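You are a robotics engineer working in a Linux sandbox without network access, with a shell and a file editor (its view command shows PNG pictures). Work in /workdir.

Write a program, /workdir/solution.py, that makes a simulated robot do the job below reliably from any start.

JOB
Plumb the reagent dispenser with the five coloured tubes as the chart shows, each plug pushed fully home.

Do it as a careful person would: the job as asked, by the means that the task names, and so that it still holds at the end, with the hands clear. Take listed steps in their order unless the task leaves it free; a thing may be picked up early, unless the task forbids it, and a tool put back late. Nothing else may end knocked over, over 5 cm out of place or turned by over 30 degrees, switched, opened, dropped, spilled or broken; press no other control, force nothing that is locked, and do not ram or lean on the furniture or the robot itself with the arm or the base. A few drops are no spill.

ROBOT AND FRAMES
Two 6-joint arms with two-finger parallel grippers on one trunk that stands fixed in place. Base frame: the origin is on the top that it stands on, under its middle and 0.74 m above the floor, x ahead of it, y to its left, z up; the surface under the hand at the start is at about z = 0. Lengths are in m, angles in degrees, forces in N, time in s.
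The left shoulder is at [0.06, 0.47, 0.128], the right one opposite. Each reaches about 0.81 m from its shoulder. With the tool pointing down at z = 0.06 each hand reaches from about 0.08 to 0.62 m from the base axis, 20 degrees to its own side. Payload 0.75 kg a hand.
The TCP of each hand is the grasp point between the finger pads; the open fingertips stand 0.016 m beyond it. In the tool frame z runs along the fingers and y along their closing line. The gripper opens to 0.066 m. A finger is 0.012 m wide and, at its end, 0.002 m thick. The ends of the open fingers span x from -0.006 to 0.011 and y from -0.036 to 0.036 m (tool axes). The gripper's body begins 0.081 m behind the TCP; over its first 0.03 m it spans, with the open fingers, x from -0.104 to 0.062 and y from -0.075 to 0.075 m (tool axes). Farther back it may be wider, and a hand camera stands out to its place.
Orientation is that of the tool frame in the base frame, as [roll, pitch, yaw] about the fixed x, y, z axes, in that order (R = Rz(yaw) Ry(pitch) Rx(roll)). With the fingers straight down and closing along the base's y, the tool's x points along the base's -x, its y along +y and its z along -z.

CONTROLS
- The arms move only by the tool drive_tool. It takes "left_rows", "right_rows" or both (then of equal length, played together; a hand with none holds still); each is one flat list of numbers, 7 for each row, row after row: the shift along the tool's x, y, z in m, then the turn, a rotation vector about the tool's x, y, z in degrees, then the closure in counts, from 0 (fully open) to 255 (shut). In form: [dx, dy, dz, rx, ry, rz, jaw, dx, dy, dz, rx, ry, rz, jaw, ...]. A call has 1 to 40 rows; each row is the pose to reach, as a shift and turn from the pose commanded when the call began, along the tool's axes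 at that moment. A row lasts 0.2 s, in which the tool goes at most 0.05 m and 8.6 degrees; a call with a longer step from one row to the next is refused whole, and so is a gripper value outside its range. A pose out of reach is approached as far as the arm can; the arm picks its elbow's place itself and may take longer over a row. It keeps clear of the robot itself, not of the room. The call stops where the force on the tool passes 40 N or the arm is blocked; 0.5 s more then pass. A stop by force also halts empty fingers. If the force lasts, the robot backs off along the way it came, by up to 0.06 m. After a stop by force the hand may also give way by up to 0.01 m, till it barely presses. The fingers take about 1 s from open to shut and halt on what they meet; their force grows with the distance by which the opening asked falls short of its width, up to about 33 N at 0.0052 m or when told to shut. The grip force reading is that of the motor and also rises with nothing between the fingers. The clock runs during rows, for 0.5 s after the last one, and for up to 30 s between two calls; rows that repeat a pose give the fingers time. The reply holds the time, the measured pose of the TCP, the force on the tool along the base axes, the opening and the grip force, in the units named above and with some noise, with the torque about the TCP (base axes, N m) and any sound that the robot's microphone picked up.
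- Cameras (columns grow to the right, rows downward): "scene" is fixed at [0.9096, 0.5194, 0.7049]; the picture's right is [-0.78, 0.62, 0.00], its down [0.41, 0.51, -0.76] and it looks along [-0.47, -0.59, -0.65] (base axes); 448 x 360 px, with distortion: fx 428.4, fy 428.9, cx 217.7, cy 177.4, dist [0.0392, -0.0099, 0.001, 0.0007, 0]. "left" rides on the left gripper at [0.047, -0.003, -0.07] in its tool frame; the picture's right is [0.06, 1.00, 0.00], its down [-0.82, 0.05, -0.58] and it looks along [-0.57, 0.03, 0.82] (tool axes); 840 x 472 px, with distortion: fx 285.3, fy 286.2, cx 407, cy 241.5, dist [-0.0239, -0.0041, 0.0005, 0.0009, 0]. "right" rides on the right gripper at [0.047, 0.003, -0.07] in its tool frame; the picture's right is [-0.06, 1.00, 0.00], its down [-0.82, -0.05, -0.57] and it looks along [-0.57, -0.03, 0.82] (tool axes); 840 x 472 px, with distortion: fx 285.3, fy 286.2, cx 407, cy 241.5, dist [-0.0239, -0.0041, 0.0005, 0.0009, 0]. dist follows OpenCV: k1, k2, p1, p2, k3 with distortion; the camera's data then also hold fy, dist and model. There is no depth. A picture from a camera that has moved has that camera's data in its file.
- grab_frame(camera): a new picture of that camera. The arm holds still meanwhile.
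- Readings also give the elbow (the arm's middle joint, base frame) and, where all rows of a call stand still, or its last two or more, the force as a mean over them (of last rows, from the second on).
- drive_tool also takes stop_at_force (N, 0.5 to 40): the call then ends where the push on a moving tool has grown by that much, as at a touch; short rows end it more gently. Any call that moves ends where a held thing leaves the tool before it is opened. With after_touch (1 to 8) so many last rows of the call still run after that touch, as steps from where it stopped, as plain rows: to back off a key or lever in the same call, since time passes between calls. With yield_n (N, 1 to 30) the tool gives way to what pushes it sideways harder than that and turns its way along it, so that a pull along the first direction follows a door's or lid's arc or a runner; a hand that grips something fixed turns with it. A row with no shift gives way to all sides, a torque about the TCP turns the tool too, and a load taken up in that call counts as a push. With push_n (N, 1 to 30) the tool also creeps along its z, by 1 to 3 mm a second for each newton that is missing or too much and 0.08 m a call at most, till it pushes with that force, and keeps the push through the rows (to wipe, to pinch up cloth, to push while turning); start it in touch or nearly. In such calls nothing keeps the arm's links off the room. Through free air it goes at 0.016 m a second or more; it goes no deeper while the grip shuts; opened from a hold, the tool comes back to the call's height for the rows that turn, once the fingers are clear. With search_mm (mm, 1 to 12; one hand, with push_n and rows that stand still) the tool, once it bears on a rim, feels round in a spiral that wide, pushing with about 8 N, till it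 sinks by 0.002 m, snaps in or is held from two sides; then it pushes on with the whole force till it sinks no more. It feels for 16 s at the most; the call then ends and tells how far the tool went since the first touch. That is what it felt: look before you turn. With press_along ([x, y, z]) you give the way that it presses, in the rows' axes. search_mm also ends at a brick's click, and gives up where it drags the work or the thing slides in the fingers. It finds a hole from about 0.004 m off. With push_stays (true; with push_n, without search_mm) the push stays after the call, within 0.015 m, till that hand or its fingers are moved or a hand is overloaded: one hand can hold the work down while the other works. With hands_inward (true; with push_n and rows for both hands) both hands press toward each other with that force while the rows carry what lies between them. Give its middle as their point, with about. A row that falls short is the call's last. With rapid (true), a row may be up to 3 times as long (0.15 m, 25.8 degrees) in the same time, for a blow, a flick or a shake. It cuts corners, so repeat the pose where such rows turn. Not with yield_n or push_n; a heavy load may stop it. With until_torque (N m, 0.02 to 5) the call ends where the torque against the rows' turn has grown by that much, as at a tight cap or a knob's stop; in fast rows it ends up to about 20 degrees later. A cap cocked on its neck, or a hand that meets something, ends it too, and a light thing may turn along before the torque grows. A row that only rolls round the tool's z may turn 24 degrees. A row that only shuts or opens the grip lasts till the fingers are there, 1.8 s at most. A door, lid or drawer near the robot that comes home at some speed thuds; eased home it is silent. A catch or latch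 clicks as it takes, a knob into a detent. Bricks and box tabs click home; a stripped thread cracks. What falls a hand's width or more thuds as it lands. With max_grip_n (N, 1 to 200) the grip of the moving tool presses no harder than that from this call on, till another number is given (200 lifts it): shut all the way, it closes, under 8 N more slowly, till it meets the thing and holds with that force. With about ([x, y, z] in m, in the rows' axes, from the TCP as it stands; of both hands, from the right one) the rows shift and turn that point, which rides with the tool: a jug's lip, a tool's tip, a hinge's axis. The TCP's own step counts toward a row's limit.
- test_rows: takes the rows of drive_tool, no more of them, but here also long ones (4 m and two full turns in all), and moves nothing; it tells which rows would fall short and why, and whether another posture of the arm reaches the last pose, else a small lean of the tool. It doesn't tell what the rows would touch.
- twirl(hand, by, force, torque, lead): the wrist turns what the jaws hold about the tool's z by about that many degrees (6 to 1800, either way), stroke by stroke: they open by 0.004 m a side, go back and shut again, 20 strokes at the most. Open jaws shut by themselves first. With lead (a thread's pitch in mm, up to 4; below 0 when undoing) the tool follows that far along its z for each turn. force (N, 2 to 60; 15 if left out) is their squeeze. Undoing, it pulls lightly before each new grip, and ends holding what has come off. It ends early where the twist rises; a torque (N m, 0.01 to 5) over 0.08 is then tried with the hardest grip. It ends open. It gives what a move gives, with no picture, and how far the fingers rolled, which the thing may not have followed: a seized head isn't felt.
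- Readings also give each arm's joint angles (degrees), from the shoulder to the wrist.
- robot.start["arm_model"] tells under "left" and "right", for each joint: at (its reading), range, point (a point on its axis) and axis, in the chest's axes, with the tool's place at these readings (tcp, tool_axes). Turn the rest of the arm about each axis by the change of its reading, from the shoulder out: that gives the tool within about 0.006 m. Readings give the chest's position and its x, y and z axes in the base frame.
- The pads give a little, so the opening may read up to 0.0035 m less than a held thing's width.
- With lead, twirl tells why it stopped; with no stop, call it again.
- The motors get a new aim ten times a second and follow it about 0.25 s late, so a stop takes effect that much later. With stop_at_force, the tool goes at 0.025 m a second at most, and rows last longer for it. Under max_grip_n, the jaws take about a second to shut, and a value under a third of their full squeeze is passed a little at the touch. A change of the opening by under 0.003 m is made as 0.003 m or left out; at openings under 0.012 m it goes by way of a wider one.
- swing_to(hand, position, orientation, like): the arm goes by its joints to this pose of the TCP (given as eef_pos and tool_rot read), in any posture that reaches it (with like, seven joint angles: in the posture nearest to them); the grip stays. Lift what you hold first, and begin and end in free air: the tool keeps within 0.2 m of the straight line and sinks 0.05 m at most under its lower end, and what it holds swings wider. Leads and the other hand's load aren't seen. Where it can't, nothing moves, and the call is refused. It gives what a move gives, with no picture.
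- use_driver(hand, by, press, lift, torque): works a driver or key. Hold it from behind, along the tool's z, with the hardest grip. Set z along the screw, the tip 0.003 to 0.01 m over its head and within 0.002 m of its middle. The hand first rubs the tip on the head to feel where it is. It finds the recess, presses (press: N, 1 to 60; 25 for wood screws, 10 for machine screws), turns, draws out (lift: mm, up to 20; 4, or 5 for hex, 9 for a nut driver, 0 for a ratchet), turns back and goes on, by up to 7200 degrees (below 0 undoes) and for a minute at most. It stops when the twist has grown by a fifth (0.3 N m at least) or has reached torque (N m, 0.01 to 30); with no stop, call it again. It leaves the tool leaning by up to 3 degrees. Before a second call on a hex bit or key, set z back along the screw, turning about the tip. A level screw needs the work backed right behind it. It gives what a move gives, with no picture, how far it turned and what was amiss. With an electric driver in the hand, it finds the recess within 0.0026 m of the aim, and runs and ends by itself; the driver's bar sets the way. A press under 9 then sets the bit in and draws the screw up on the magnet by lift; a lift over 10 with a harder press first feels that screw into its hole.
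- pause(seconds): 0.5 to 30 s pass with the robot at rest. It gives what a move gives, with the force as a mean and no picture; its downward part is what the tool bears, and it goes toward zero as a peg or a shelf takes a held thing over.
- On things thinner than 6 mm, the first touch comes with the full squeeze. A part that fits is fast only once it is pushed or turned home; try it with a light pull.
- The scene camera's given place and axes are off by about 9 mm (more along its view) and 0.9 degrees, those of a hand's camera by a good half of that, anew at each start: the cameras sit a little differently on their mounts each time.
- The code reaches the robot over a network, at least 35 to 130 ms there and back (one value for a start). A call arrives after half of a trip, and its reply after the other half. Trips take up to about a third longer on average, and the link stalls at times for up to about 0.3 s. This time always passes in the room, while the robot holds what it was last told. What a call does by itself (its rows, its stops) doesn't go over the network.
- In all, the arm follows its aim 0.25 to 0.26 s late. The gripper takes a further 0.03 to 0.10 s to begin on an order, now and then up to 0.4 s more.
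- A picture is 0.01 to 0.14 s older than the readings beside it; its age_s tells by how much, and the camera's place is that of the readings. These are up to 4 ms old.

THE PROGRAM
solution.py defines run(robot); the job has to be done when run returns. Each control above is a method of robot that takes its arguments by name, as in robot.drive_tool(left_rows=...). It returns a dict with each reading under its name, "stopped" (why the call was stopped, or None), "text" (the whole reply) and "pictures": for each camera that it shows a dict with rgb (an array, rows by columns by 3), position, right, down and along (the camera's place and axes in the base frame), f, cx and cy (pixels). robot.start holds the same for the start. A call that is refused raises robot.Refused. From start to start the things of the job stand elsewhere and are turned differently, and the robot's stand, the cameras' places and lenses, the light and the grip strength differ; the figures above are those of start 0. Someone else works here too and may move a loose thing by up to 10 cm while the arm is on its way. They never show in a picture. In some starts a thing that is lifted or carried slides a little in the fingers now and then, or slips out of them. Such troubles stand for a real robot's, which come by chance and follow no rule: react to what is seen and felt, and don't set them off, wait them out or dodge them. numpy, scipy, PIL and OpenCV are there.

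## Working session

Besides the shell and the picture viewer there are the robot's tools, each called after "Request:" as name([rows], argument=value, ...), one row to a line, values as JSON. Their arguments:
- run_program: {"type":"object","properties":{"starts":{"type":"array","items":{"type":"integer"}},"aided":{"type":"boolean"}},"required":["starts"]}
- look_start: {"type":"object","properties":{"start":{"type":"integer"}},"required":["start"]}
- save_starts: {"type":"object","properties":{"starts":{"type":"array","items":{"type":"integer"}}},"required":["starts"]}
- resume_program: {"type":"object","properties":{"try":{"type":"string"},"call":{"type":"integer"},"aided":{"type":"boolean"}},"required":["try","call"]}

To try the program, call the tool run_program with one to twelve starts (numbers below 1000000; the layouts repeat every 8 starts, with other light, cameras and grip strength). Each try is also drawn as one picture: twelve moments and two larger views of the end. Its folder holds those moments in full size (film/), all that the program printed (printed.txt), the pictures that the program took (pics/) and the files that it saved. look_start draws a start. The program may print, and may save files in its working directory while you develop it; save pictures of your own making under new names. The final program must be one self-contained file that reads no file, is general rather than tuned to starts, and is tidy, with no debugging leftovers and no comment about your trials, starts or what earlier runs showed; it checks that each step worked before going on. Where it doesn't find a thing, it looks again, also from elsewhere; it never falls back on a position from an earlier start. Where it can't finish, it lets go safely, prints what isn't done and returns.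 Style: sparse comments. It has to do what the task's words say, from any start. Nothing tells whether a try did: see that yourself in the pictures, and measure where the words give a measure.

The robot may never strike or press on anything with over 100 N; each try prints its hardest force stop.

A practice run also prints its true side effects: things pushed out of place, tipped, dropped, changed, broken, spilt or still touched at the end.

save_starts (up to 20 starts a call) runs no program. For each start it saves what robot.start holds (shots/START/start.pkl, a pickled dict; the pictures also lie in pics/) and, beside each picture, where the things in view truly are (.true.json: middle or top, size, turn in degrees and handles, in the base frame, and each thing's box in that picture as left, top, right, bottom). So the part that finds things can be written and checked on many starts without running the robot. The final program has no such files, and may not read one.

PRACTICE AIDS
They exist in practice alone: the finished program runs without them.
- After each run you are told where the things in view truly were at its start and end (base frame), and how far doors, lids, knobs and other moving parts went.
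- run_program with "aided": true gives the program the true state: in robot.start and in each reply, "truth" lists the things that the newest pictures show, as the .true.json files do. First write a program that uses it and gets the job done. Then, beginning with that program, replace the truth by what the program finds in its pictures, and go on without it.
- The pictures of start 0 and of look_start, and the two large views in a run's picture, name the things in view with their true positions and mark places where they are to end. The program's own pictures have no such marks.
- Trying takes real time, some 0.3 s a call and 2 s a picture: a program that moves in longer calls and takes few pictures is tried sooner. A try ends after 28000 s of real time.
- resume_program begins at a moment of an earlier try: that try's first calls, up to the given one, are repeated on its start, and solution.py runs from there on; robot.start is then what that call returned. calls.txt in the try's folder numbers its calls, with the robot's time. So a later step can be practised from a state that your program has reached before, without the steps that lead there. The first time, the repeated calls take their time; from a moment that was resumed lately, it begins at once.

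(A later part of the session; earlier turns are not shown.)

```bash
cd /workdir; sed -n 520,640p src/p9_job.py; cat src/p8_plan.py
```

```text
        poor = [arm for arm in holders if stuck or not self.suits(tube, arm, arm.grasp, not seated and tube.regrips < 2)]
        if unsure and not stuck:
            self.push_home(self.unsure[unsure[0]], unsure[0], self.retake(tube, self.unsure[unsure[0]], unsure[0]))
        elif unsure:
            self.unplug(tube, self.unsure.pop(unsure[0]), unsure[0])
        elif seated and holders:
            self.give_way(tube, self.room.other(holders[0]))
            if poor:
                self.lay_down(tube, holders[0])
            else:
                port = tube.partner(seated[0])
                self.insert(tube, holders[0], port, self.follow_on(tube, holders[0], port))
        elif seated and stuck and not seated[0].startswith("bottle"):
            self.unplug(tube, tube.arm_for(seated[0]), seated[0])
        elif not holders:
            self.pick(tube, choosy=bool(seated) and not seated[0].startswith("bottle"))
        elif len(holders) == 2 and poor:
            self.hand_over(tube, first if stuck and tube.way_back else min(poor, key=lambda arm: arm.tool.p[2]))
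        elif len(holders) == 2:
            self.insert(tube, first, tube.ports[first], self.carry(tube, first))
        elif stuck:
            self.lay_down(tube, holders[0])
            tube.missed.append(tube.place + BODY_FLAT * UP)
        else:
            self.catch(tube, holders[0])

    def recover(self, tube):
        """Notes which hands have lost their plugs, and opens them."""
        self.room.hanging = []
        self.room.part()
        if len(self.seated(tube)) < 2:
            self.room.thicket.drop(tube.colour)
        for arm in self.arms:
            if arm.jaw == 255 and not (arm.held and arm.gap > PLUG_GAP[0]):
                with contextlib.suppress(Trouble):
                    arm.grip(OPEN)

    def plumb(self, tube):
        failures, setbacks, tube.regrips = collections.Counter(), 0, 0
        for _ in range(30):
            if self.done(tube) or setbacks >= 12:
                break
            state = len(self.seated(tube)), len(self.holders()), sum(port in self.unsure for port in tube.ports.values())
            stuck = failures[state] >= (5 if state == (0, 1, 0) else 2)
            try:
                self.advance(tube, stuck)
                failures[state] = 0
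            except Trouble as trouble:
                print(f"{tube.colour} tube: {trouble}")
                failures[state], setbacks = 0 if stuck else failures[state] + 1, setbacks + 1
                self.recover(tube)
        self.clear_hands(tube)

    def clear_hands(self, tube):
        for arm in self.holders():
            try:
                self.lay_down(tube, arm)
            except Trouble:
                with contextlib.suppress(Trouble):
                    arm.grip(OPEN)
        for arm in self.arms + self.arms:
            with contextlib.suppress(Trouble):
                self.give_way(tube, arm)

    def trace(self):
        """Learns anew where the fitted tubes run."""
        for tube in self.tubes:
            self.room.thicket.drop(tube.colour)
            if len(self.seated(tube)) == 2:
                self.room.thicket.span(tube.colour, [seat_frame(port, 0).out(TAIL) for port in self.seated(tube)], tube.between_tails)
        with contextlib.suppress(Trouble):
            self.survey.trace()

    def check_ports(self):
        """Marks as unsure the plugs that aren't seen to be home; it is stricter after a tug."""
        limit, self.link.tugged = CLEARLY_HOME if self.link.tugged else HOME, False
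        for port, height in self.survey.gauge().items():
            if height is not None and height > limit:
                self.unsure[port] = next(tube.arm_for(port) for tube in self.tubes if port in tube.ports.values())

    def prepare(self):
        for last in (False, False, True):
            try:
                wanted = self.survey.begin()
                break
            except Trouble:
                if last:
                    raise
        plugs, stacked = self.survey.find_tubes()
        self.tubes = [Tube(colour, ports, plugs[colour]) for colour, ports in self.planner.schedule(wanted, plugs, stacked)]

    def work(self):
        self.prepare()
        for _ in range(3):
            for tube in self.tubes:
                if not self.done(tube):
                    self.plumb(tube)
                    self.trace()
            self.check_ports()
            if all(self.done(tube) for tube in self.tubes) and not self.link.tugged:
                return

    def retire(self):
        for tube in self.tubes:
            if any(arm.held.colour == tube.colour for arm in self.holders()):
                self.clear_hands(tube)
        for arm in self.arms + self.arms:
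            with contextlib.suppress(Trouble):
                self.survey.park(arm)


def run(robot):
    job = Job(robot)
    try:
        job.work()
    except (Trouble, ValueError, IndexError) as trouble:
        print(f"Stopped: {trouble}")
    job.retire()
    missing = [colour for colour in COLOURS if not any(tube.colour == colour and job.done(tube) for tube in job.tubes)]
    print(f"Not plumbed: {', '.join(missing)}" if missing else "All five tubes are plumbed.")


# ---------------------------------------------------------------- choosing poses

PAD = np.array([0.0025, 0, 0.0125])
LEAN = 53.0
HOVER = 0.0145
OPEN, WIDE = 0.029, 0.05
HEADINGS = np.arange(0, 360, 5.0)


def grasp_pose(lean=LEAN, flip=0.0, yaw=0.0):
    """The tool in a plug's frame, leaning by so many degrees from the plug's axis toward its x."""
    R = rx(yaw) @ ry(-lean) @ rz(flip)
    return Pose(-0.0015 * UP - R @ PAD, R)


def well_placed(grasp):
    """Whether the pads are on the plug's body, with the camera on the side of its nose."""
    pad = grasp.out(PAD)
    return grasp.R[1, 1] > 0.9 and -0.012 < pad[0] < 0.006 and -0.01 < pad[2] < 0.0035


def finger_room(frame, others):
    """How far to the -y and the +y side of a plug the fingers should come down, so as to pass between it and the others."""
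    near = [p[1] for other in others if abs((p := frame.into(other.frame.p))[2]) < 0.025 and abs(p[0]) < 0.012]
    return [max(min([OPEN / 2] + [abs(y) / 2 - 0.001 for y in near if y * sign > 0]), 0.0085) for sign in (-1, 1)]


class Planner:
    def __init__(self, room):
        self.room, self.arms = room, room.arms

    def ease(self, arm, tools, gap, solids=None):
        """How much room the arm has with the tool in these poses, in metres; nearness to a joint's limit counts as less."""
        q = arm.chain.solve(tools)
        ease = 0.002 * arm.chain.slack(q).clip(-10, 10)
        able = ease > 0
        if able.any():
            ease[able] = np.minimum(ease[able], self.room.free(arm, q[able], solids, gap=gap, tips=False))
        return ease

    def seat_ease(self, arm, port, grasp, solids):
        """For each of HEADINGS, the room that the arm has while it pushes a plug into the port."""
        seats = seat_frame(port, HEADINGS) @ grasp
        return np.min([self.ease(arm, tools, 0.02, solids) for tools in (seats.shifted(-0.001 * UP), seats.shifted(0.04 * UP), seats.back(0.035))], 0)

    def brushing(self, arm, tools, gap):
        """What speaks against these poses of the tool, as they are among the fitted tubes."""
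        q = arm.chain.solve(tools)
        return np.where(np.isnan(q).any(-1), 1.0, 100 * self.room.brush(arm, np.nan_to_num(q), gap=gap).sum(-1))

    def best_seat(self, arm, port, grasp, partner, near=None):
        """The plug's frame in the port that suits the arm best, and the room it then has; `partner` is the tube's other port."""
        seats = seat_frame(port, HEADINGS)
        ease = self.seat_ease(arm, port, grasp, self.room.solids(set(self.room.plugged) - {port} | {partner}))
        q = arm.chain.solve(seats @ grasp)
        cost = 6 * np.exp(-ease / 0.005) + np.exp(-arm.chain.slack(q) / 15) + 0.5 * level(HEADINGS) @ unit(mouth(partner) - mouth(port))
        tools = seats @ grasp
        cost += sum(self.brushing(arm, way, 0.02) for way in (tools, tools.shifted(0.04 * UP), tools.back(0.05), tools.back(0.1))) / 3
        eyes = (tools @ arm.mount).p + HOVER * UP
        cost += 3 * hidden_by([stem(other)[0] for other in self.room.plugged if other != port], mouth(port), eyes)
        best = np.argmin(cost + np.nan_to_num(norm(q - (q if near is None else near))) / 200)
        return seats[best], ease[best]

    def seat_room(self, arm, grasp, port, partner):
        """The room that the arm has when it pushes a plug that is held like this into the port; below zero if it can't."""
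        sound = 35 < angle(grasp.R[:, 2], UP) < 79 and well_placed(grasp)
        return self.best_seat(arm, port, grasp, partner)[1] if sound else -1.0

    def schedule(self, wanted, plugs, stacked):
        """Orders the tubes and shares out their ports so that the hands have most room: (colour, {arm: port}).

        Other things being equal, upper tubes go before lower ones and outer ones before inner ones.
        """
        bare = {(arm, port): self.seat_ease(arm, port, grasp_pose(), self.room.solids(())) for arm in self.arms for port in PORTS}
        beside = {(arm, port, other): self.seat_ease(arm, port, grasp_pose(), stem(other))
                  for arm, port in bare for other in PORTS if 0 < abs(PORTS[other][0] - PORTS[port][0]) < 0.12}

        def cost(arm, port, taken, done):
            ease = np.min([bare[arm, port]] + [beside.get((arm, port, other), bare[arm, port]) for other in taken], 0).max()
            arches = sum(np.prod([PORTS[end][0] - PORTS[port][0] for end in wanted[colour]]) < 0 for colour in done)
            return 6 * np.exp(-ease / 0.003) + arches

        plans = {frozenset(): (0.0, [])}
        for count in range(len(COLOURS)):
            for done, (sum_so_far, steps) in [item for item in plans.items() if len(item[0]) == count]:
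                taken = [port for colour in done for port in wanted[colour]]
                for colour, (a, b), flip in itertools.product(COLOURS, (self.arms, self.arms[::-1]), (1, -1)):
                    first, second = wanted[colour][::flip]
                    crossed = (a.side == "left") == (PORTS[first][0] < PORTS[second][0])
                    total = sum_so_far + cost(a, first, taken, done) + cost(b, second, taken + [first], done)
                    total += 0.5 * crossed + 2 * first.startswith("bottle") + 0.8 * sum(lower == colour and upper not in done for upper, lower in stacked)
                    total += 0.05 * count * max([0] + [abs(plug.frame.p[1]) for plug in plugs[colour]])
                    if colour not in done and total < plans.get(done | {colour}, (np.inf,))[0]:
                        plans[done | {colour}] = (total, steps + [(colour, {a: first, b: second})])
        return plans[frozenset(COLOURS)][1]

    def grasps(self, arm, plug, others=(), cord=None, near=None):
        """The arm's ways to take the plug, the best first: cost, the plug's frame, and the tool in it."""
        if plug.lying:
            g = grid(lean=(LEAN, 47, 60, 70, 80, 90, 105, 120), flip=(0, 180), yaw=(0, -12, 12, -24, 24), roll=(0,))
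        else:
            g = grid(lean=(LEAN, 47, 59, 65, 75, 90, 115), flip=(0, 180), yaw=(0,), roll=np.arange(0, 360, 10))
        frames = plug_frame(plug.frame.p, plug.axis) @ Pose(np.zeros((len(g["roll"]), 3)), rz(g["roll"]))
        # A hanging plug is taken deeper into the fingers, as it is hard to tell how far off it is.
        grasps = grasp_pose(g["lean"], g["flip"], g["yaw"]).shifted([-0.004 if cord else 0, 0, 0])
        tools = frames @ grasps
        ease = np.minimum(self.ease(arm, tools, 0.03), self.ease(arm, tools.back(0.05), 0.03))
        able = np.nonzero(ease > 0.001)[0]
        q = arm.chain.solve(tools[able])
        apart = [self.room.apart(arm, postures, gap=0.03) for postures in (q, arm.chain.solve(tools[able].back(0.05)))]
        ease[able] = np.minimum(ease[able], np.min(apart, 0) - 0.01)
        cost = np.abs(g["lean"] - LEAN) / 10 + g["flip"] / 60 + np.abs(g["yaw"]) / 12 + 4 * np.exp(-ease / 0.005) + 30 * plug.clutter
        cost[able] += 2 * np.exp(-self.room.free(arm, q, others, gap=0.028).clip(0) / 0.003) + norm(q - (q if near is None else near)) / 100
        cost[able] += (self.brushing(arm, tools[able], 0.03) + self.brushing(arm, tools[able].back(0.05), 0.03)) / 2
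        if cord and len(able):
            cost[able] += 6 * np.exp(-self.room.free(arm, q, [cord], gap=0.036).clip(-0.002) / 0.005)
        return [(cost[k], frames[k], grasps[k]) for k in np.argsort(cost) if ease[k] > 0.001]

    def grasps_for(self, arm, plug, port, partner, **scene):
        """Like `grasps`, with more cost for those that leave little or no room at the port."""
        ways, rooms = [], {}
        for cost, frame, grasp in self.grasps(arm, plug, **scene)[:40]:
            kind = round(angle(grasp.R[:, 2], UP) / 3), grasp.R[1, 1] > 0
            if kind not in rooms:
                rooms[kind] = self.seat_room(arm, grasp, port, partner)
            ways.append((cost + 3 * np.exp(-max(rooms[kind], 0) / 0.004), frame, grasp))
        return sorted(ways, key=lambda way: way[0])

    def pulls(self, plug):
        """Ways to pinch a lying plug at any angle and draw it inward, the best first: the arm, and its tool before and after."""
        g = grid(lean=(47, 60, 75), flip=(0, 180), yaw=np.arange(0, 360, 12), way=(130, 155, 180, 205, 230))
        starts = plug_frame(plug.frame.p, plug.axis) @ grasp_pose(g["lean"], g["flip"], g["yaw"])
        ends, ways = starts.shifted(0.07 * level(g["way"]) + 0.003 * UP), []
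        for arm in self.arms:
            stations = [tools.shifted(rise * UP) for tools in (starts, ends) for rise in (0, 0.04)]
            ease = np.min([self.ease(arm, tools, WIDE) for tools in stations], 0)
            cost = 4 * np.exp(-ease / 0.005) + np.abs(level(g["yaw"])[:, 1]) + np.abs(g["way"] - 180) / 50 + self.brushing(arm, ends, WIDE)
            ways += [(cost[k], arm, starts[k], ends[k]) for k in np.nonzero(ease > 0.003)[0]]
        return [way[1:] for way in sorted(ways, key=lambda way: way[0])]

    def catch_costs(self, arm, place, near):
        """The tool's poses for taking a plug that hangs straight down at the place, and what speaks against each."""
        tools = plug_frame(place + 0 * level(HEADINGS), 0 * level(HEADINGS) - UP, level(HEADINGS)) @ grasp_pose()
        q = np.nan_to_num(arm.chain.solve(tools))
        cost = 6 * np.exp(-self.ease(arm, tools, 0.03).clip(-0.002) / 0.007) + norm(q - near).clip(0, 200) / 100
        cost += self.brushing(arm, tools, 0.03).clip(0, 20)
        return tools, ndimage.uniform_filter1d(cost, 5, mode="wrap")

    def hanging_holds(self, holder, rotations, offsets, middle, near, avoid):
        """Poses for the holder's tool with the places where the free plug then hangs, the best first.

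        With the tool in one of the `rotations`, the free plug hangs at that one's offset from it. The other hand
        has to take it, in a posture like `near`; the tube is then to go to `middle`. Places like those in `avoid` come later.
        """
        catcher = self.room.other(holder)
        g = grid(x=(0.11, 0.14, 0.17), y=np.arange(-0.24, 0.25, 0.03), z=(0.07, 0.1, 0.13, 0.17))
        places = np.c_[g["x"], g["y"], g["z"]]
        catching = np.array([self.catch_costs(catcher, place, near)[1].min() for place in places])
        catching += np.abs(g["y"] - middle[1]) / 0.15 + g["z"] / 0.2 + 0.3 * self.room.random.random(len(places))
        catching += 4 * np.exp(-self.room.thicket.distance(places[:, None] + np.arange(0, 0.2, 0.02)[:, None] * UP).min(1) / 0.025)
        catching += sum(np.exp(-norm(places - place) / 0.04) for place in avoid)
        holds, bending = [], 0.8 * (1 - (rotations @ holder.held.axis)[:, 2])
        for k in np.argsort(catching)[:60]:
            tools = Pose(places[k] - offsets, rotations)
            q = holder.chain.solve(tools)
            cost = 6 * np.exp(-holder.chain.slack(q).clip(-20) / 8) + np.nan_to_num(norm(q - holder.q)) / 200 + bending
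            best = np.argsort(cost)[:40]
            best = best[(holder.chain.slack(q[best]) > 0) & (self.room.free(holder, q[best]) > 0.02)]
            holds += [(cost[j] + catching[k], tools[j], places[k]) for j in best[:1]]
        return [hold[1:] for hold in sorted(holds, key=lambda hold: hold[0])]

    def steep_way(self, arm, goal, length, count=400):
        """Postures that lead up toward the goal while the held plug rises steeply, so that its tube isn't dragged over the others."""
        draw, grasp = self.room.random, arm.held.frame.inverse()
        paths, costs = arm.q[None, None], np.zeros(1)
        low, high = (arm.chain.tool(np.array([arm.q, goal])) @ arm.held.frame).p[:, 2]
        least, loosest = self.room.clearance(arm, arm.q) - 0.002, min(arm.chain.slack(arm.q), 0)
        for z in np.arange(low + 0.02, high - 0.01, 0.02):
            parents = draw.integers(len(paths), size=count)
            before = paths[parents, -1]
            turned = before + (goal - before) * draw.uniform(0, 0.04 / max(high - z, 0.08), (count, 1)) + draw.normal(0, 3, (count, 6))
            drift = draw.normal(size=(count, 3)) * draw.uniform(0, 0.02, (count, 1)) * [1, 1, 0]
            places = (arm.chain.tool(before) @ arm.held.frame).p + drift + 0.02 * UP
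            q = np.nan_to_num(arm.chain.solve(Pose(places, (arm.chain.tool(turned) @ arm.held.frame).R) @ grasp))
            slack, clearance = arm.chain.slack(q), self.room.clearance(arm, q)
            able = (slack > loosest) & (np.abs(q - before).max(1) < 25) & (clearance > min(least + 0.2 * (z - low), 0.025))
            cost = costs[parents] + 100 * (norm(drift) + drift[:, 0].clip(0)) * max(1.3 - z / length, 0.1) + (norm(q - before) / 30) ** 2
            cost += 0.5 * np.exp(-slack.clip(0) / 6) + np.exp(-clearance.clip(0) / 0.015) + 100 * self.room.brush(arm, q).sum(-1)
            best = np.argsort(cost + norm(q - goal) / 15)
            best = best[able[best]][:25]
            if not len(best):
                break
            paths, costs = np.concatenate([paths[parents[best]], q[best, None]], 1), cost[best]
        return paths[0, 1:]

    def waiting_postures(self, arm, port, partner, busy, tether):
        """Where the arm may wait near its port, while the other one in the `busy` postures plugs in the tube's other end."""
        seat, _ = self.best_seat(arm, port, arm.grasp, partner, arm.q)
        g = grid(x=np.arange(-0.12, 0.19, 0.03), y=np.arange(-0.15, 0.16, 0.03), z=(0.03, 0.06, 0.1, 0.14, 0.18), yaw=(0, -30, 30))
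        shifts = np.c_[g["x"], g["y"], g["z"]]
        tools = Pose(seat.p + shifts, rz(g["yaw"]) @ seat.R) @ arm.grasp
        q = arm.chain.solve(tools)
        able = (self.ease(arm, tools, 0.015) > 0.015) & (norm(arm.tail(q) - seat_frame(partner, 0).out(TAIL)) < tether - 0.03)
        q, cost = q[able], (norm(shifts) / 0.05 + np.abs(g["yaw"]) / 60)[able]
        apart = np.min([self.room.apart(arm, q, theirs) for theirs in busy], 0)
        cost += 4 * np.exp(-apart / 0.01) + 2 * self.brushing(arm, tools[able], 0.015)
        return [q[k] for k in np.argsort(cost) if apart[k] > 0.005]

    def resting_poses(self, arm, takers, origin, stretch, litter):
        """Poses of the tool that lay its plug on the open table, the best first.

        One of the `takers`, if any, is to grip it well there. The tube comes from `origin`, and needs `stretch` of table;
        `litter` tells what lies around places.
        """
        yaws = np.arange(0, 360, 15)
        g = grid(x=(0.08, 0.1, 0.125), y=np.arange(-0.45, 0.43, 0.03), yaw=yaws)
        places = np.c_[g["x"], g["y"], np.full(len(g["x"]), BODY_FLAT)]
        retakes, costs = plug_frame(places, level(g["yaw"])) @ grasp_pose(), []
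        for taker in takers:
            ease = np.minimum(self.ease(taker, retakes, 0.03), self.ease(taker, retakes.back(0.05), 0.03))
            costs.append(12 * np.exp(-ease.clip(0) / 0.004) + self.brushing(taker, retakes, 0.03))
        cost = ndimage.uniform_filter1d(np.min(costs or [0 * g["x"]], 0).reshape(-1, len(yaws)), 3, mode="wrap").ravel()
        drawn = (places - origin) * [1, 1, 0]
        cost += (angle(drawn, level(g["yaw"])) / 45) ** 2 + np.maximum(stretch - norm(drawn), 0) / 0.05
        spots = places[::len(yaws)]
        curtains = np.linspace(origin * [1, 1, 0], spots, 12, axis=1)[:, :, None] + np.arange(0, 0.2, 0.03)[:, None] * UP
        cost += (30 * litter(spots) + 2 * np.exp(-self.room.thicket.distance(curtains).min((1, 2)) / 0.02)).repeat(len(yaws))
        options = []
        for dip, rise in ((0, 0.0025), (15, 0.005), (45, 0.012)):
            tools = plug_frame(places + rise * UP, (rz(g["yaw"]) @ ry(dip))[..., 0]) @ arm.grasp
            ease = np.minimum(self.ease(arm, tools, 0.03), self.ease(arm, tools.shifted(0.03 * UP), 0.03))
            able = np.nonzero(ease > 0.002)[0]
            q = arm.chain.solve(tools[able])
            own = dip / 25 + 3 * np.exp(-ease[able] / 0.004) + norm(q - arm.q) / 150 + self.brushing(arm, tools[able], 0.03)
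            options += [(total, tools[k]) for k, total, apart in zip(able, cost[able] + own, self.room.apart(arm, q)) if apart > 0.01]
        return [tool for _, tool in sorted(options, key=lambda option: option[0])]
```

```bash
cd /workdir; cat src/p5_arm.py src/p6_room.py
```

```text
# ---------------------------------------------------------------- the arms

class Trouble(Exception):
    """A step that did not work."""


class Link:
    """Calls the robot; keeps its newest readings, what it has heard, and whether it may have tugged at a tube."""

    def __init__(self, robot):
        self.robot, self.readings, self.heard, self.tugged = robot, dict(robot.start), "", False

    def call(self, name, **arguments):
        try:
            reply = getattr(self.robot, name)(**arguments)
        except self.robot.Refused as refusal:
            raise Trouble(f"{name} was refused: {refusal}") from refusal
        self.readings.update(reply)
        self.tugged |= bool(reply.get("stopped"))
        self.heard += "".join(line for line in reply["text"].splitlines() if line.startswith("heard"))
        return reply

    def picture(self, camera):
        return View(self.call("grab_frame", camera=camera)["pictures"][camera])

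    def wait(self, seconds):
        self.call("pause", seconds=seconds)


def whitener(info, floor):
    return np.linalg.cholesky(np.linalg.inv(np.linalg.inv(info + np.eye(6)) + np.linalg.inv(floor))).T


class Arm:
    """One arm with its camera. Poses are true ones in the dispenser's frame; postures are joint readings."""

    def __init__(self, link, side):
        self.link, self.side = link, side
        self.nominal = self.chain = Chain(link.robot.start, side)
        first = View(link.robot.start["pictures"][side])
        self.given_mount = self.mount = self.nominal.tool(self.q).inverse() @ first.pose
        self.finger_views, self.finger_fit, self.wide_view = [first.at(self.mount)], None, None
        self.first_shoulder, self.sightings, self.errors = self.nominal.shoulder, [], np.zeros(17)
        self.aim, self.bias, self.load, self.jaw, self.held, self.leans = None, np.zeros(6), 0, 0, None, []

    def reading(self, name):
        return self.link.readings[f"{self.side}_{name}"]

    @property
    def q(self):
        """The posture; the pose's readings give it more finely than those of the joints."""
        joints = np.array(self.reading("joint angles"))[REAL_JOINTS]
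        q = self.nominal.solve(Pose(self.reading("eef_pos"), Rotation.from_euler("xyz", self.reading("tool_rot"), degrees=True).as_matrix()))
        return q if np.abs(wrap(q - joints)).max() < 10 else joints

    @property
    def gap(self):
        return float(self.reading("width"))

    @property
    def tool(self):
        return self.chain.tool(self.q)

    @property
    def grasp(self):
        """The tool's pose in the frame of the held plug, whose x is taken toward the hand."""
        return plug_frame(self.held.frame.p, self.held.axis, -UP).inverse()

    def tail(self, q):
        """Where the tube is, a little behind the held plug."""
        return (self.chain.tool(q) @ self.held.frame @ Pose(TAIL)).p

    def stand_in(self, frame):
        self.first_shoulder = frame.inverse() @ self.nominal.shoulder
        self.sightings, self.errors = [], np.zeros(17)
        self.chain = self.nominal.changed(self.first_shoulder, np.zeros(6))

    def look(self):
        view = self.link.picture(self.side)
        if len(self.finger_views) < 4 and self.jaw == 0:
            self.finger_views.append(view.at(self.given_mount))
            self.finger_fit = sight_fingers(self.finger_views, self.gap)
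            self.mount = self.finger_fit.frame
        view.pose = self.tool @ self.mount
        mask_fingers(view, self.mount, self.gap, 2)
        if self.jaw == 0:
            self.wide_view = view
        return view

    def outlook(self, q):
        """A view that tells what the camera would have in its picture in this posture."""
        return self.wide_view.at(self.chain.tool(q) @ self.mount)

    def sight(self, view, plugged=()):
        """Puts the view where the dispenser shows it to be and learns from that; tells whether it could."""
        metres, degrees = ((0.015, 4.0), (0.008, 2.5), (0.005, 1.5), (0.002, 0.5))[min(len(self.sightings), 3)]
        fit = sight_dispenser(view, metres, degrees, plugged)
        if fit.found < 120 or fit.share < 0.5:
            return False
        view.pose = fit.frame
        self.sightings.append((self.q, fit.frame, whitener(fit.info, spread(0.001, 0.15))))
        self.calibrate()
        return True

    def calibrate(self):
        """Fits the shoulder's place, the joints' offsets and the camera's mount to all sightings."""
        postures, poses, weights = zip(*self.sightings)
        seen = Pose([pose.p for pose in poses], [pose.R for pose in poses])
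        sigma = np.r_[0.02, 0.02, 0.002, np.radians([0.15, 0.15, 3]), 1, 1, 2.5, 2.5, 2.5]
        fingers = whitener(25 * self.finger_fit.info + spread(0.01, 0.4), spread(0.0003, 0.1))

        def model(x):
            return self.nominal.changed(self.first_shoulder.nudged(x[:6]), np.r_[0, x[6:11]]), self.finger_fit.frame.nudged(x[11:])

        def misfit(x):
            chain, mount = model(x)
            eye = chain.tool(np.array(postures)) @ mount
            steps = np.c_[seen.p - eye.p, turn_vector(seen.R @ np.swapaxes(eye.R, 1, 2))]
            return np.r_[apply(np.array(weights), steps).ravel(), x[:11] / sigma, fingers @ x[11:]]

        self.errors = least_squares(misfit, self.errors, x_scale=np.r_[sigma, [0.002] * 6], loss="soft_l1", f_scale=2, max_nfev=12).x
        self.chain, self.mount = model(self.errors)

    def anchor(self):
        """Rows count from the commanded pose; where that is unknown, the present one is commanded."""
        if self.aim is None:
            self.aim, self.load = self.q - self.chain.slop(self.q)[0], 0
            pose = self.nominal.tool(self.aim)
            with contextlib.suppress(Trouble):
                if self.link.call("swing_to", hand=self.side, position=pose.p.tolist(), like=np.insert(self.aim, 2, 0).tolist(),
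                                  orientation=Rotation.from_matrix(pose.R).as_euler("xyz", degrees=True).tolist())["stopped"]:
                    self.aim = self.q

    def rows(self, aims):
        steps = self.nominal.tool(self.aim).inverse() @ self.nominal.tool(aims)
        return np.c_[steps.p, np.degrees(turn_vector(steps.R)), np.full(len(aims), self.jaw)].ravel().tolist()

    def aims_for(self, path):
        """Aims that make the soft joints follow the postures."""
        sag, band = self.chain.slop(path)
        moves = np.diff(np.vstack([self.q, path]), axis=0)
        lead, leads = (self.aim - self.load - self.q + sag[0] + self.bias).clip(-band[0], band[0]), []
        for move, limit in zip(moves, band):
            lead = (lead + 6 * move).clip(-limit, limit)
            leads.append(lead)
        return path - sag - self.bias + np.array(leads)

    def straight(self, pose):
        path = self.chain.solve(self.tool.line_to(pose))
        if self.chain.slack(path).min() < min(self.chain.slack(self.q), 0) - 3:
            raise Trouble("a pose is out of reach")
        return path

    def slide(self, pose, pace=0.02):
        follow([self], self.straight(pose)[:, None], pace)

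    def settle(self, pose, tolerance=0.0007, tries=3):
        """Goes straight to the pose and corrects what the joints fall short of."""
        for _ in range(tries):
            self.slide(pose, 0.01)
            if norm(self.tool.p - pose.p) < tolerance:
                break

    def press(self, pose, force):
        """Heads for the pose while the held plug is pushed down with this extra force."""
        self.anchor()
        corners = np.array([self.q, self.chain.solve(pose)])
        if np.isnan(corners).any():
            raise Trouble("a pose is out of reach")
        path = paced([self], corners[:, None], 0.001, 1.0)[:, 0]
        path = np.vstack([path, path[-1:].repeat(max(3 - len(path), 1), 0)])
        load = self.chain.give(self.q, self.held.frame.p, -force * UP)
        loads = self.load + (load - self.load) * np.minimum(np.arange(1, len(path) + 1) / 3, 1)[:, None]
        aims, self.load = self.aims_for(path) + loads, load
        drive([self], aims[:, None])

    def grip(self, gap):
        self.anchor()
        jaw = int(np.clip(255 * (1 - gap / FULL_GAP), 0, 255))
        if jaw != self.jaw or abs(self.gap - gap) > 0.02:
            self.jaw, self.held = jaw, None
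            drive([self], self.aim[None, None])


def drive(arms, aims):
    """Plays the aims (rows x arms x joints). Where the arms don't get there, the commanded poses are unknown."""
    if np.isnan(aims).any():
        raise Trouble("a pose is out of reach")
    for part in np.array_split(aims, (len(aims) + 39) // 40):
        reply = arms[0].link.call("drive_tool", **{f"{arm.side}_rows": arm.rows(part[:, k]) for k, arm in enumerate(arms)})
        astray = "out of reach" in reply["text"] or any((np.abs(aim - arm.q) - np.abs(arm.load)).max() > 8 for arm, aim in zip(arms, part[-1]))
        for arm, aim in zip(arms, part[-1]):
            arm.aim = None if reply["stopped"] or astray else aim
        if reply["stopped"] or astray:
            raise Trouble(f"the arm did not get to its pose: {reply['stopped'] or 'it fell short'}")


def paced(arms, path, pace, degrees=6.5):
    """The path (rows x arms x joints) in rows of at most `pace` metres, without its first one."""
    fine, cost = dense(path, 1.0), 1e-9
    for k, arm in enumerate(arms):
        tools = arm.chain.tool(fine[:, k])
        turns = np.degrees(norm(turn_vector(tools.R[1:] @ np.swapaxes(tools.R[:-1], 1, 2))))
        cost = np.maximum(cost, np.maximum(norm(np.diff(tools.p, axis=0)) / pace, turns / degrees))
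    cost = np.r_[0, np.cumsum(cost)]
    marks = np.linspace(0, cost[-1], int(cost[-1]) + 2)[1:]
    return np.apply_along_axis(lambda joint: np.interp(marks, cost, joint), 0, fine)


def follow(arms, path, pace=0.035):
    """Takes the arms through the postures (rows x arms x joints) together; tells whether a hand was held back."""
    if np.isnan(path).any():
        raise Trouble("a pose is out of reach")
    for arm in arms:
        arm.anchor()
    path = paced(arms, np.concatenate([[[arm.q for arm in arms]], path]), pace)
    aims = np.stack([np.vstack([arm.aim, arm.aims_for(path[:, k])]) for k, arm in enumerate(arms)], 1)
    drive(arms, np.concatenate([paced(arms, aims[k:k + 2], 0.048, 8.3) for k in range(len(path))]))
    for k, arm in enumerate(arms):
        off, arm.load = arm.q - path[-1, k], 0
        if np.abs(off[:3]).max() > 1.2:
            arm.aim = None
        else:
            arm.bias = (arm.bias + 0.3 * off).clip(-0.4, 0.4)
    held_back = any(norm(arm.tool.p - arm.chain.tool(q).p) > 0.012 for arm, q in zip(arms, path[-1]))
    arms[0].link.tugged |= held_back
    return held_back


def creep(arms, path):
    """Like `follow`, but in short stages; where a hand is held back, the arms go back the way they came."""
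    start = np.array([[arm.q for arm in arms]])
    stages = np.concatenate([start, paced(arms, np.concatenate([start, path]), 0.025, 12)])
    for k, stage in enumerate(stages[1:]):
        if follow(arms, stage[None], 0.013):
            follow(arms, stages[k::-1], 0.025)
            raise Trouble("a hand is held back")


# ---------------------------------------------------------------- keeping clear

TABLE, WALL = Box((-2, 2), (-2, 2), (-1, 0)), Box((-2, 2), (0.61, 2), (-1, 2))
HULL = Box((-0.045, 0.045), (-0.36, 0.284), (0, 0.16))
BEHIND = [Box((-0.06, 0), (-0.25, 0.36), (0, 0.305), CHART_FACE.shifted([-0.07, 0, 0]))]
CELL, CELL_COUNTS, FIRST_CELL = 0.006, (71, 141, 61), np.array([-0.21, -0.45, 0])
CELLS = FIRST_CELL + CELL * np.indices(CELL_COUNTS).reshape(3, -1).T
# Ways to leave or reach a pose: back along the fingers, up, and out toward the open table.
DETOURS = ((0, 0, 0), (0, 0.05, 0), (0.06, 0.03, 0), (0, 0.1, 0), (0.06, 0.1, 0), (0, 0.16, 0), (0, 0.22, 0), (0, 0.03, 0.08), (0, 0.14, 0.08))


def in_sight(view, points, screens, reach=0.45):
    seen = view.shows(view.project(points), 4) & (norm(points - view.pose.p) < reach)
    seen[seen] = ~hidden_by(screens, view.pose.p, points[seen])
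    return seen


class Thicket:
    """The cells in which the fitted tubes may be: all that they can reach, less those that pictures show to be empty."""

    def __init__(self):
        self.cells, self.field = {}, None

    def span(self, colour, ends, length):
        cells = CELLS[norm(CELLS - ends[0]) + norm(CELLS - ends[1]) < length]
        self.cells[colour], self.field = cells[distance_to(DISPENSER, cells) > 0.003], None

    def drop(self, colour):
        if self.cells.pop(colour, None) is not None:
            self.field = None

    def carve(self, view, screens):
        for colour, cells in self.cells.items():
            bare = sample(view.gaps(colour), view.project(cells)) > 2.5 + 0.7 * CELL * view.focal[0] / np.maximum(view.depth(cells), 0.02)
            self.cells[colour], self.field = cells[~(bare & in_sight(view, cells, screens))], None

    def distance(self, points):
        if self.field is None:
            empty = np.ones(CELL_COUNTS, bool)
            for cells in self.cells.values():
                empty[tuple(np.round((cells - FIRST_CELL) / CELL).astype(int).T)] = False
            self.field = np.float32(empty if empty.all() else CELL * ndimage.distance_transform_edt(empty))
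        index = (np.nan_to_num(points).reshape(-1, 3) - FIRST_CELL) / CELL
        return ndimage.map_coordinates(self.field, index.T, order=1, cval=1.0).reshape(np.shape(points)[:-1])


class Room:
    """What the arms have to keep clear of, in the dispenser's frame."""

    def __init__(self, arms):
        self.arms, self.chart, self.plugged, self.hanging = arms, BEHIND, {}, []
        self.thicket, self.random = Thicket(), np.random.default_rng(0)

    def other(self, arm):
        return self.arms[arm is self.arms[0]]

    @property
    def base(self):
        """The robot's base frame."""
        arm = max(self.arms, key=lambda a: len(a.sightings))
        return arm.chain.shoulder @ arm.nominal.shoulder.inverse()

    def solids(self, plugged=None):
        stems = [part for port in (self.plugged if plugged is None else plugged) for part in stem(port)]
        return [Group(HULL, DISPENSER + stems), TABLE, WALL, MAST.placed(self.base)] + self.chart + self.hanging

    def screens(self):
        return DISPENSER + [part for port in self.plugged for part in stem(port)] + self.chart + [MAST.placed(self.base)]

    def on_bench(self, place):
        return (BENCH.distance(place) < 0) & (distance_to(DISPENSER[1:6], place) > 0.003) & (distance_to(CAPS + self.chart, place) > (0.006 if place[2] < 0.012 else 0.012))

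    def spheres(self, arm, q, gap=None, tips=True):
        gap = arm.gap if gap is None else gap
        centres, radii = arm.chain.spheres(q, gap)
        if not tips:
            return centres, radii
        ends = [[0.0025, s * (gap / 2 + 0.003), 0.011] for s in (-1, 1)]
        if arm.held:
            ends += list(arm.held.frame.out([0.016 * UP, 0 * UP]))
        tool = arm.chain.tool(q)
        ends = tool.p[..., None, :] + np.array(ends) @ np.swapaxes(tool.R, -1, -2)
        return np.concatenate([centres, ends], -2), np.r_[radii, [0.007] * ends.shape[-2]]

    def free(self, arm, q, solids=None, **hand):
        """The least distance from the arm in these postures to the solids."""
        centres, radii = self.spheres(arm, q, **hand)
        return (distance_to(self.solids() if solids is None else solids, centres) - radii).min(-1)

    def brush(self, arm, q, margin=0.008, **hand):
        """How deep each of the arm's spheres reaches into the fitted tubes; these give way, but may catch on it."""
        centres, radii = self.spheres(arm, q, **hand)
        return np.maximum(radii + margin - self.thicket.distance(centres), 0)

    def apart(self, arm, q, theirs=None, **hand):
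        """The least distance between the arm in these postures and the other one, less a margin."""
        other = self.other(arm)
        (a, ra), (b, rb) = self.spheres(arm, q, **hand), self.spheres(other, other.q if theirs is None else theirs)
        squares = np.sum(a * a, -1)[..., None] + np.sum(b * b, -1)[..., None, :] - 2 * a @ np.swapaxes(b, -1, -2)
        return (np.sqrt(np.maximum(squares, 0)) - ra[:, None] - rb).min((-1, -2)) - 0.01

    def clearance(self, arm, q, **hand):
        return np.minimum(self.free(arm, q, **hand), self.apart(arm, q, **hand))

    def route(self, goals, margin=0.02, leeway=None, effort=400, most_drag=0.0005):
        """A clear path (rows x arms x joints) to the goals (arm: posture), or None; `leeway` must stay positive on it too."""
        arms = list(goals)
        ends = np.array([[arm.q for arm in arms], list(goals.values())])
        solids = self.solids()

        def distances(path):
            between = self.apart(arms[0], path[:, 0], path[:, 1] if len(arms) > 1 else None)
            return np.stack([self.free(arm, path[:, k], solids) for k, arm in enumerate(arms)] + [between], 1)

        def beside(end, back, up, out):
            return np.array([arm.chain.solve(arm.chain.tool(q).back(back).shifted([out, 0, up])) for arm, q in zip(arms, ends[end])])

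        def faults(corners):
            """How far the path falls short of being clear, and how far it drags the arms through the tubes."""
            if np.isnan(corners).any():
                return np.inf, np.inf
            path = dense(corners, 3.0)
            places = [arm.chain.tool(path[:, k]).p for k, arm in enumerate(arms)]
            gone = np.stack([norm(p[:, None] - p[[0, -1]]) for p in places], -1)
            gone = np.concatenate([gone, gone.max(-1, keepdims=True)], -1)
            spare = [distances(path) - np.minimum(margin, (at_ends - 0.003 + 0.2 * gone).min(1))]
            spare += [0.002 * (arm.chain.slack(path[:, k]) - min(arm.chain.slack(ends[:, k]).min(), 0) + 1) for k, arm in enumerate(arms)]
            spare += [leeway(dict(zip(arms, np.swapaxes(path, 0, 1))))] if leeway else []
            depths = np.hstack([self.brush(arm, path[:, k], 0.012) for k, arm in enumerate(arms)])
            steps = np.hstack([norm(np.gradient(self.spheres(arm, path[:, k])[0], axis=0)) for k, arm in enumerate(arms)])
            drag, inside = np.sum(depths * steps), np.maximum(depths - 0.012, 0)
            spare += [10 * (most_drag + 0.05 * inside[[0, -1]].sum() - np.sum(inside * steps))]
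            return sum(np.maximum(-part, 0).sum() for part in spare), drag and drag + 1e-6 * np.abs(np.diff(path, axis=0)).sum()

        at_ends, best, corners = distances(ends), (np.inf, np.inf), None
        if not at_ends[1].min() > -0.003:
            return None
        for a, b in sorted(itertools.product(DETOURS, repeat=2), key=np.sum):
            trial = np.array([ends[0], beside(0, a[0], a[1] / 3, a[2]), *np.linspace(beside(0, *a), beside(1, *b), 6),
                              beside(1, b[0], b[1] / 3, b[2]), ends[1]])
            trial = trial[np.r_[True, ~(np.abs(np.diff(trial, axis=0)).max((1, 2)) < 1e-6)]] if np.ptp(ends, axis=0).max() > 0.01 else trial
            if (found := faults(trial)) < best:
                best, corners = found, trial
            if best == (0, 0):
                break
        for step in range(effort * (corners is not None)):
            if best == (0, 0) or (best[0] == 0 and step > 150):
                break
            bump = np.exp(-((np.arange(len(corners)) - self.random.uniform(1, len(corners) - 2)) / self.random.uniform(0.6, 3)) ** 2)
            bump[[0, -1]] = 0
            push = self.random.normal(size=ends[0].shape) * [1, 1, 1, 2, 2, 2] * self.random.uniform(1, 12)
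            trial = corners + bump[:, None, None] * push * (self.random.random(push.shape) < 0.4)
            if (found := faults(trial)) < best:
                best, corners = found, trial
        return corners if best[0] == 0 else None

    def way(self, goals, drags=(0.0005, 0.0015), **options):
        """A route that brushes the fitted tubes no more than it has to."""
        for drag in drags:
            path = self.route(goals, most_drag=drag, **options)
            if path is not None:
                return path
        raise Trouble("no clear way for the arm")

    def go(self, goals, pace=0.035, **options):
        follow(list(goals), self.way(goals, **options), pace)

    def part(self):
        """Moves the arms apart, where they are so near each other that the robot may hold them still."""
        for arm in self.arms:
            if self.apart(arm, arm.q) < 0.003:
                q = arm.chain.solve(arm.tool.shifted(0.025 * unit(self.random.normal(size=(100, 3)))))
                q = q[(arm.chain.slack(q) > 0) & (self.free(arm, np.nan_to_num(q)) > min(self.free(arm, arm.q), 0.01))]
                if len(q):
                    with contextlib.suppress(Trouble):
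                        follow([arm], q[np.argmax(self.apart(arm, q))][None, None])

    def viewpoints(self, arm, target, distances, steepness=(55, 90), headings=(0, 360), count=1500, near=None, rolls=180):
        """Clear postures whose camera sees the target ahead of the fingers, the nearest to `near` or the present one first."""
        draw = self.random.uniform
        sight = (rz(draw(*headings, count)) @ ry(draw(*steepness, count)))[..., 0]
        x = unit(np.cross(np.cross(sight, level(heading(-sight) + draw(-rolls, rolls, count))), sight))
        R = np.stack([x, np.cross(sight, x), sight], -1) @ ry(12)
        eyes = target - sight * draw(*distances, count)[:, None]
        q = arm.chain.solve(Pose(eyes - apply(R, arm.mount.p), R))
        q = q[(arm.chain.slack(q) > 5) & ~hidden_by(DISPENSER, target + 0.004 * UP, eyes)][:600]
        q = q[(self.clearance(arm, q, gap=FULL_GAP) > 0.03) & ~self.brush(arm, q, 0.015, gap=FULL_GAP).any(-1)] if len(q) else q
        return q[np.argsort(norm((q - (arm.q if near is None else near)) * [2, 2, 2, 1, 1, 0.7]))]
```

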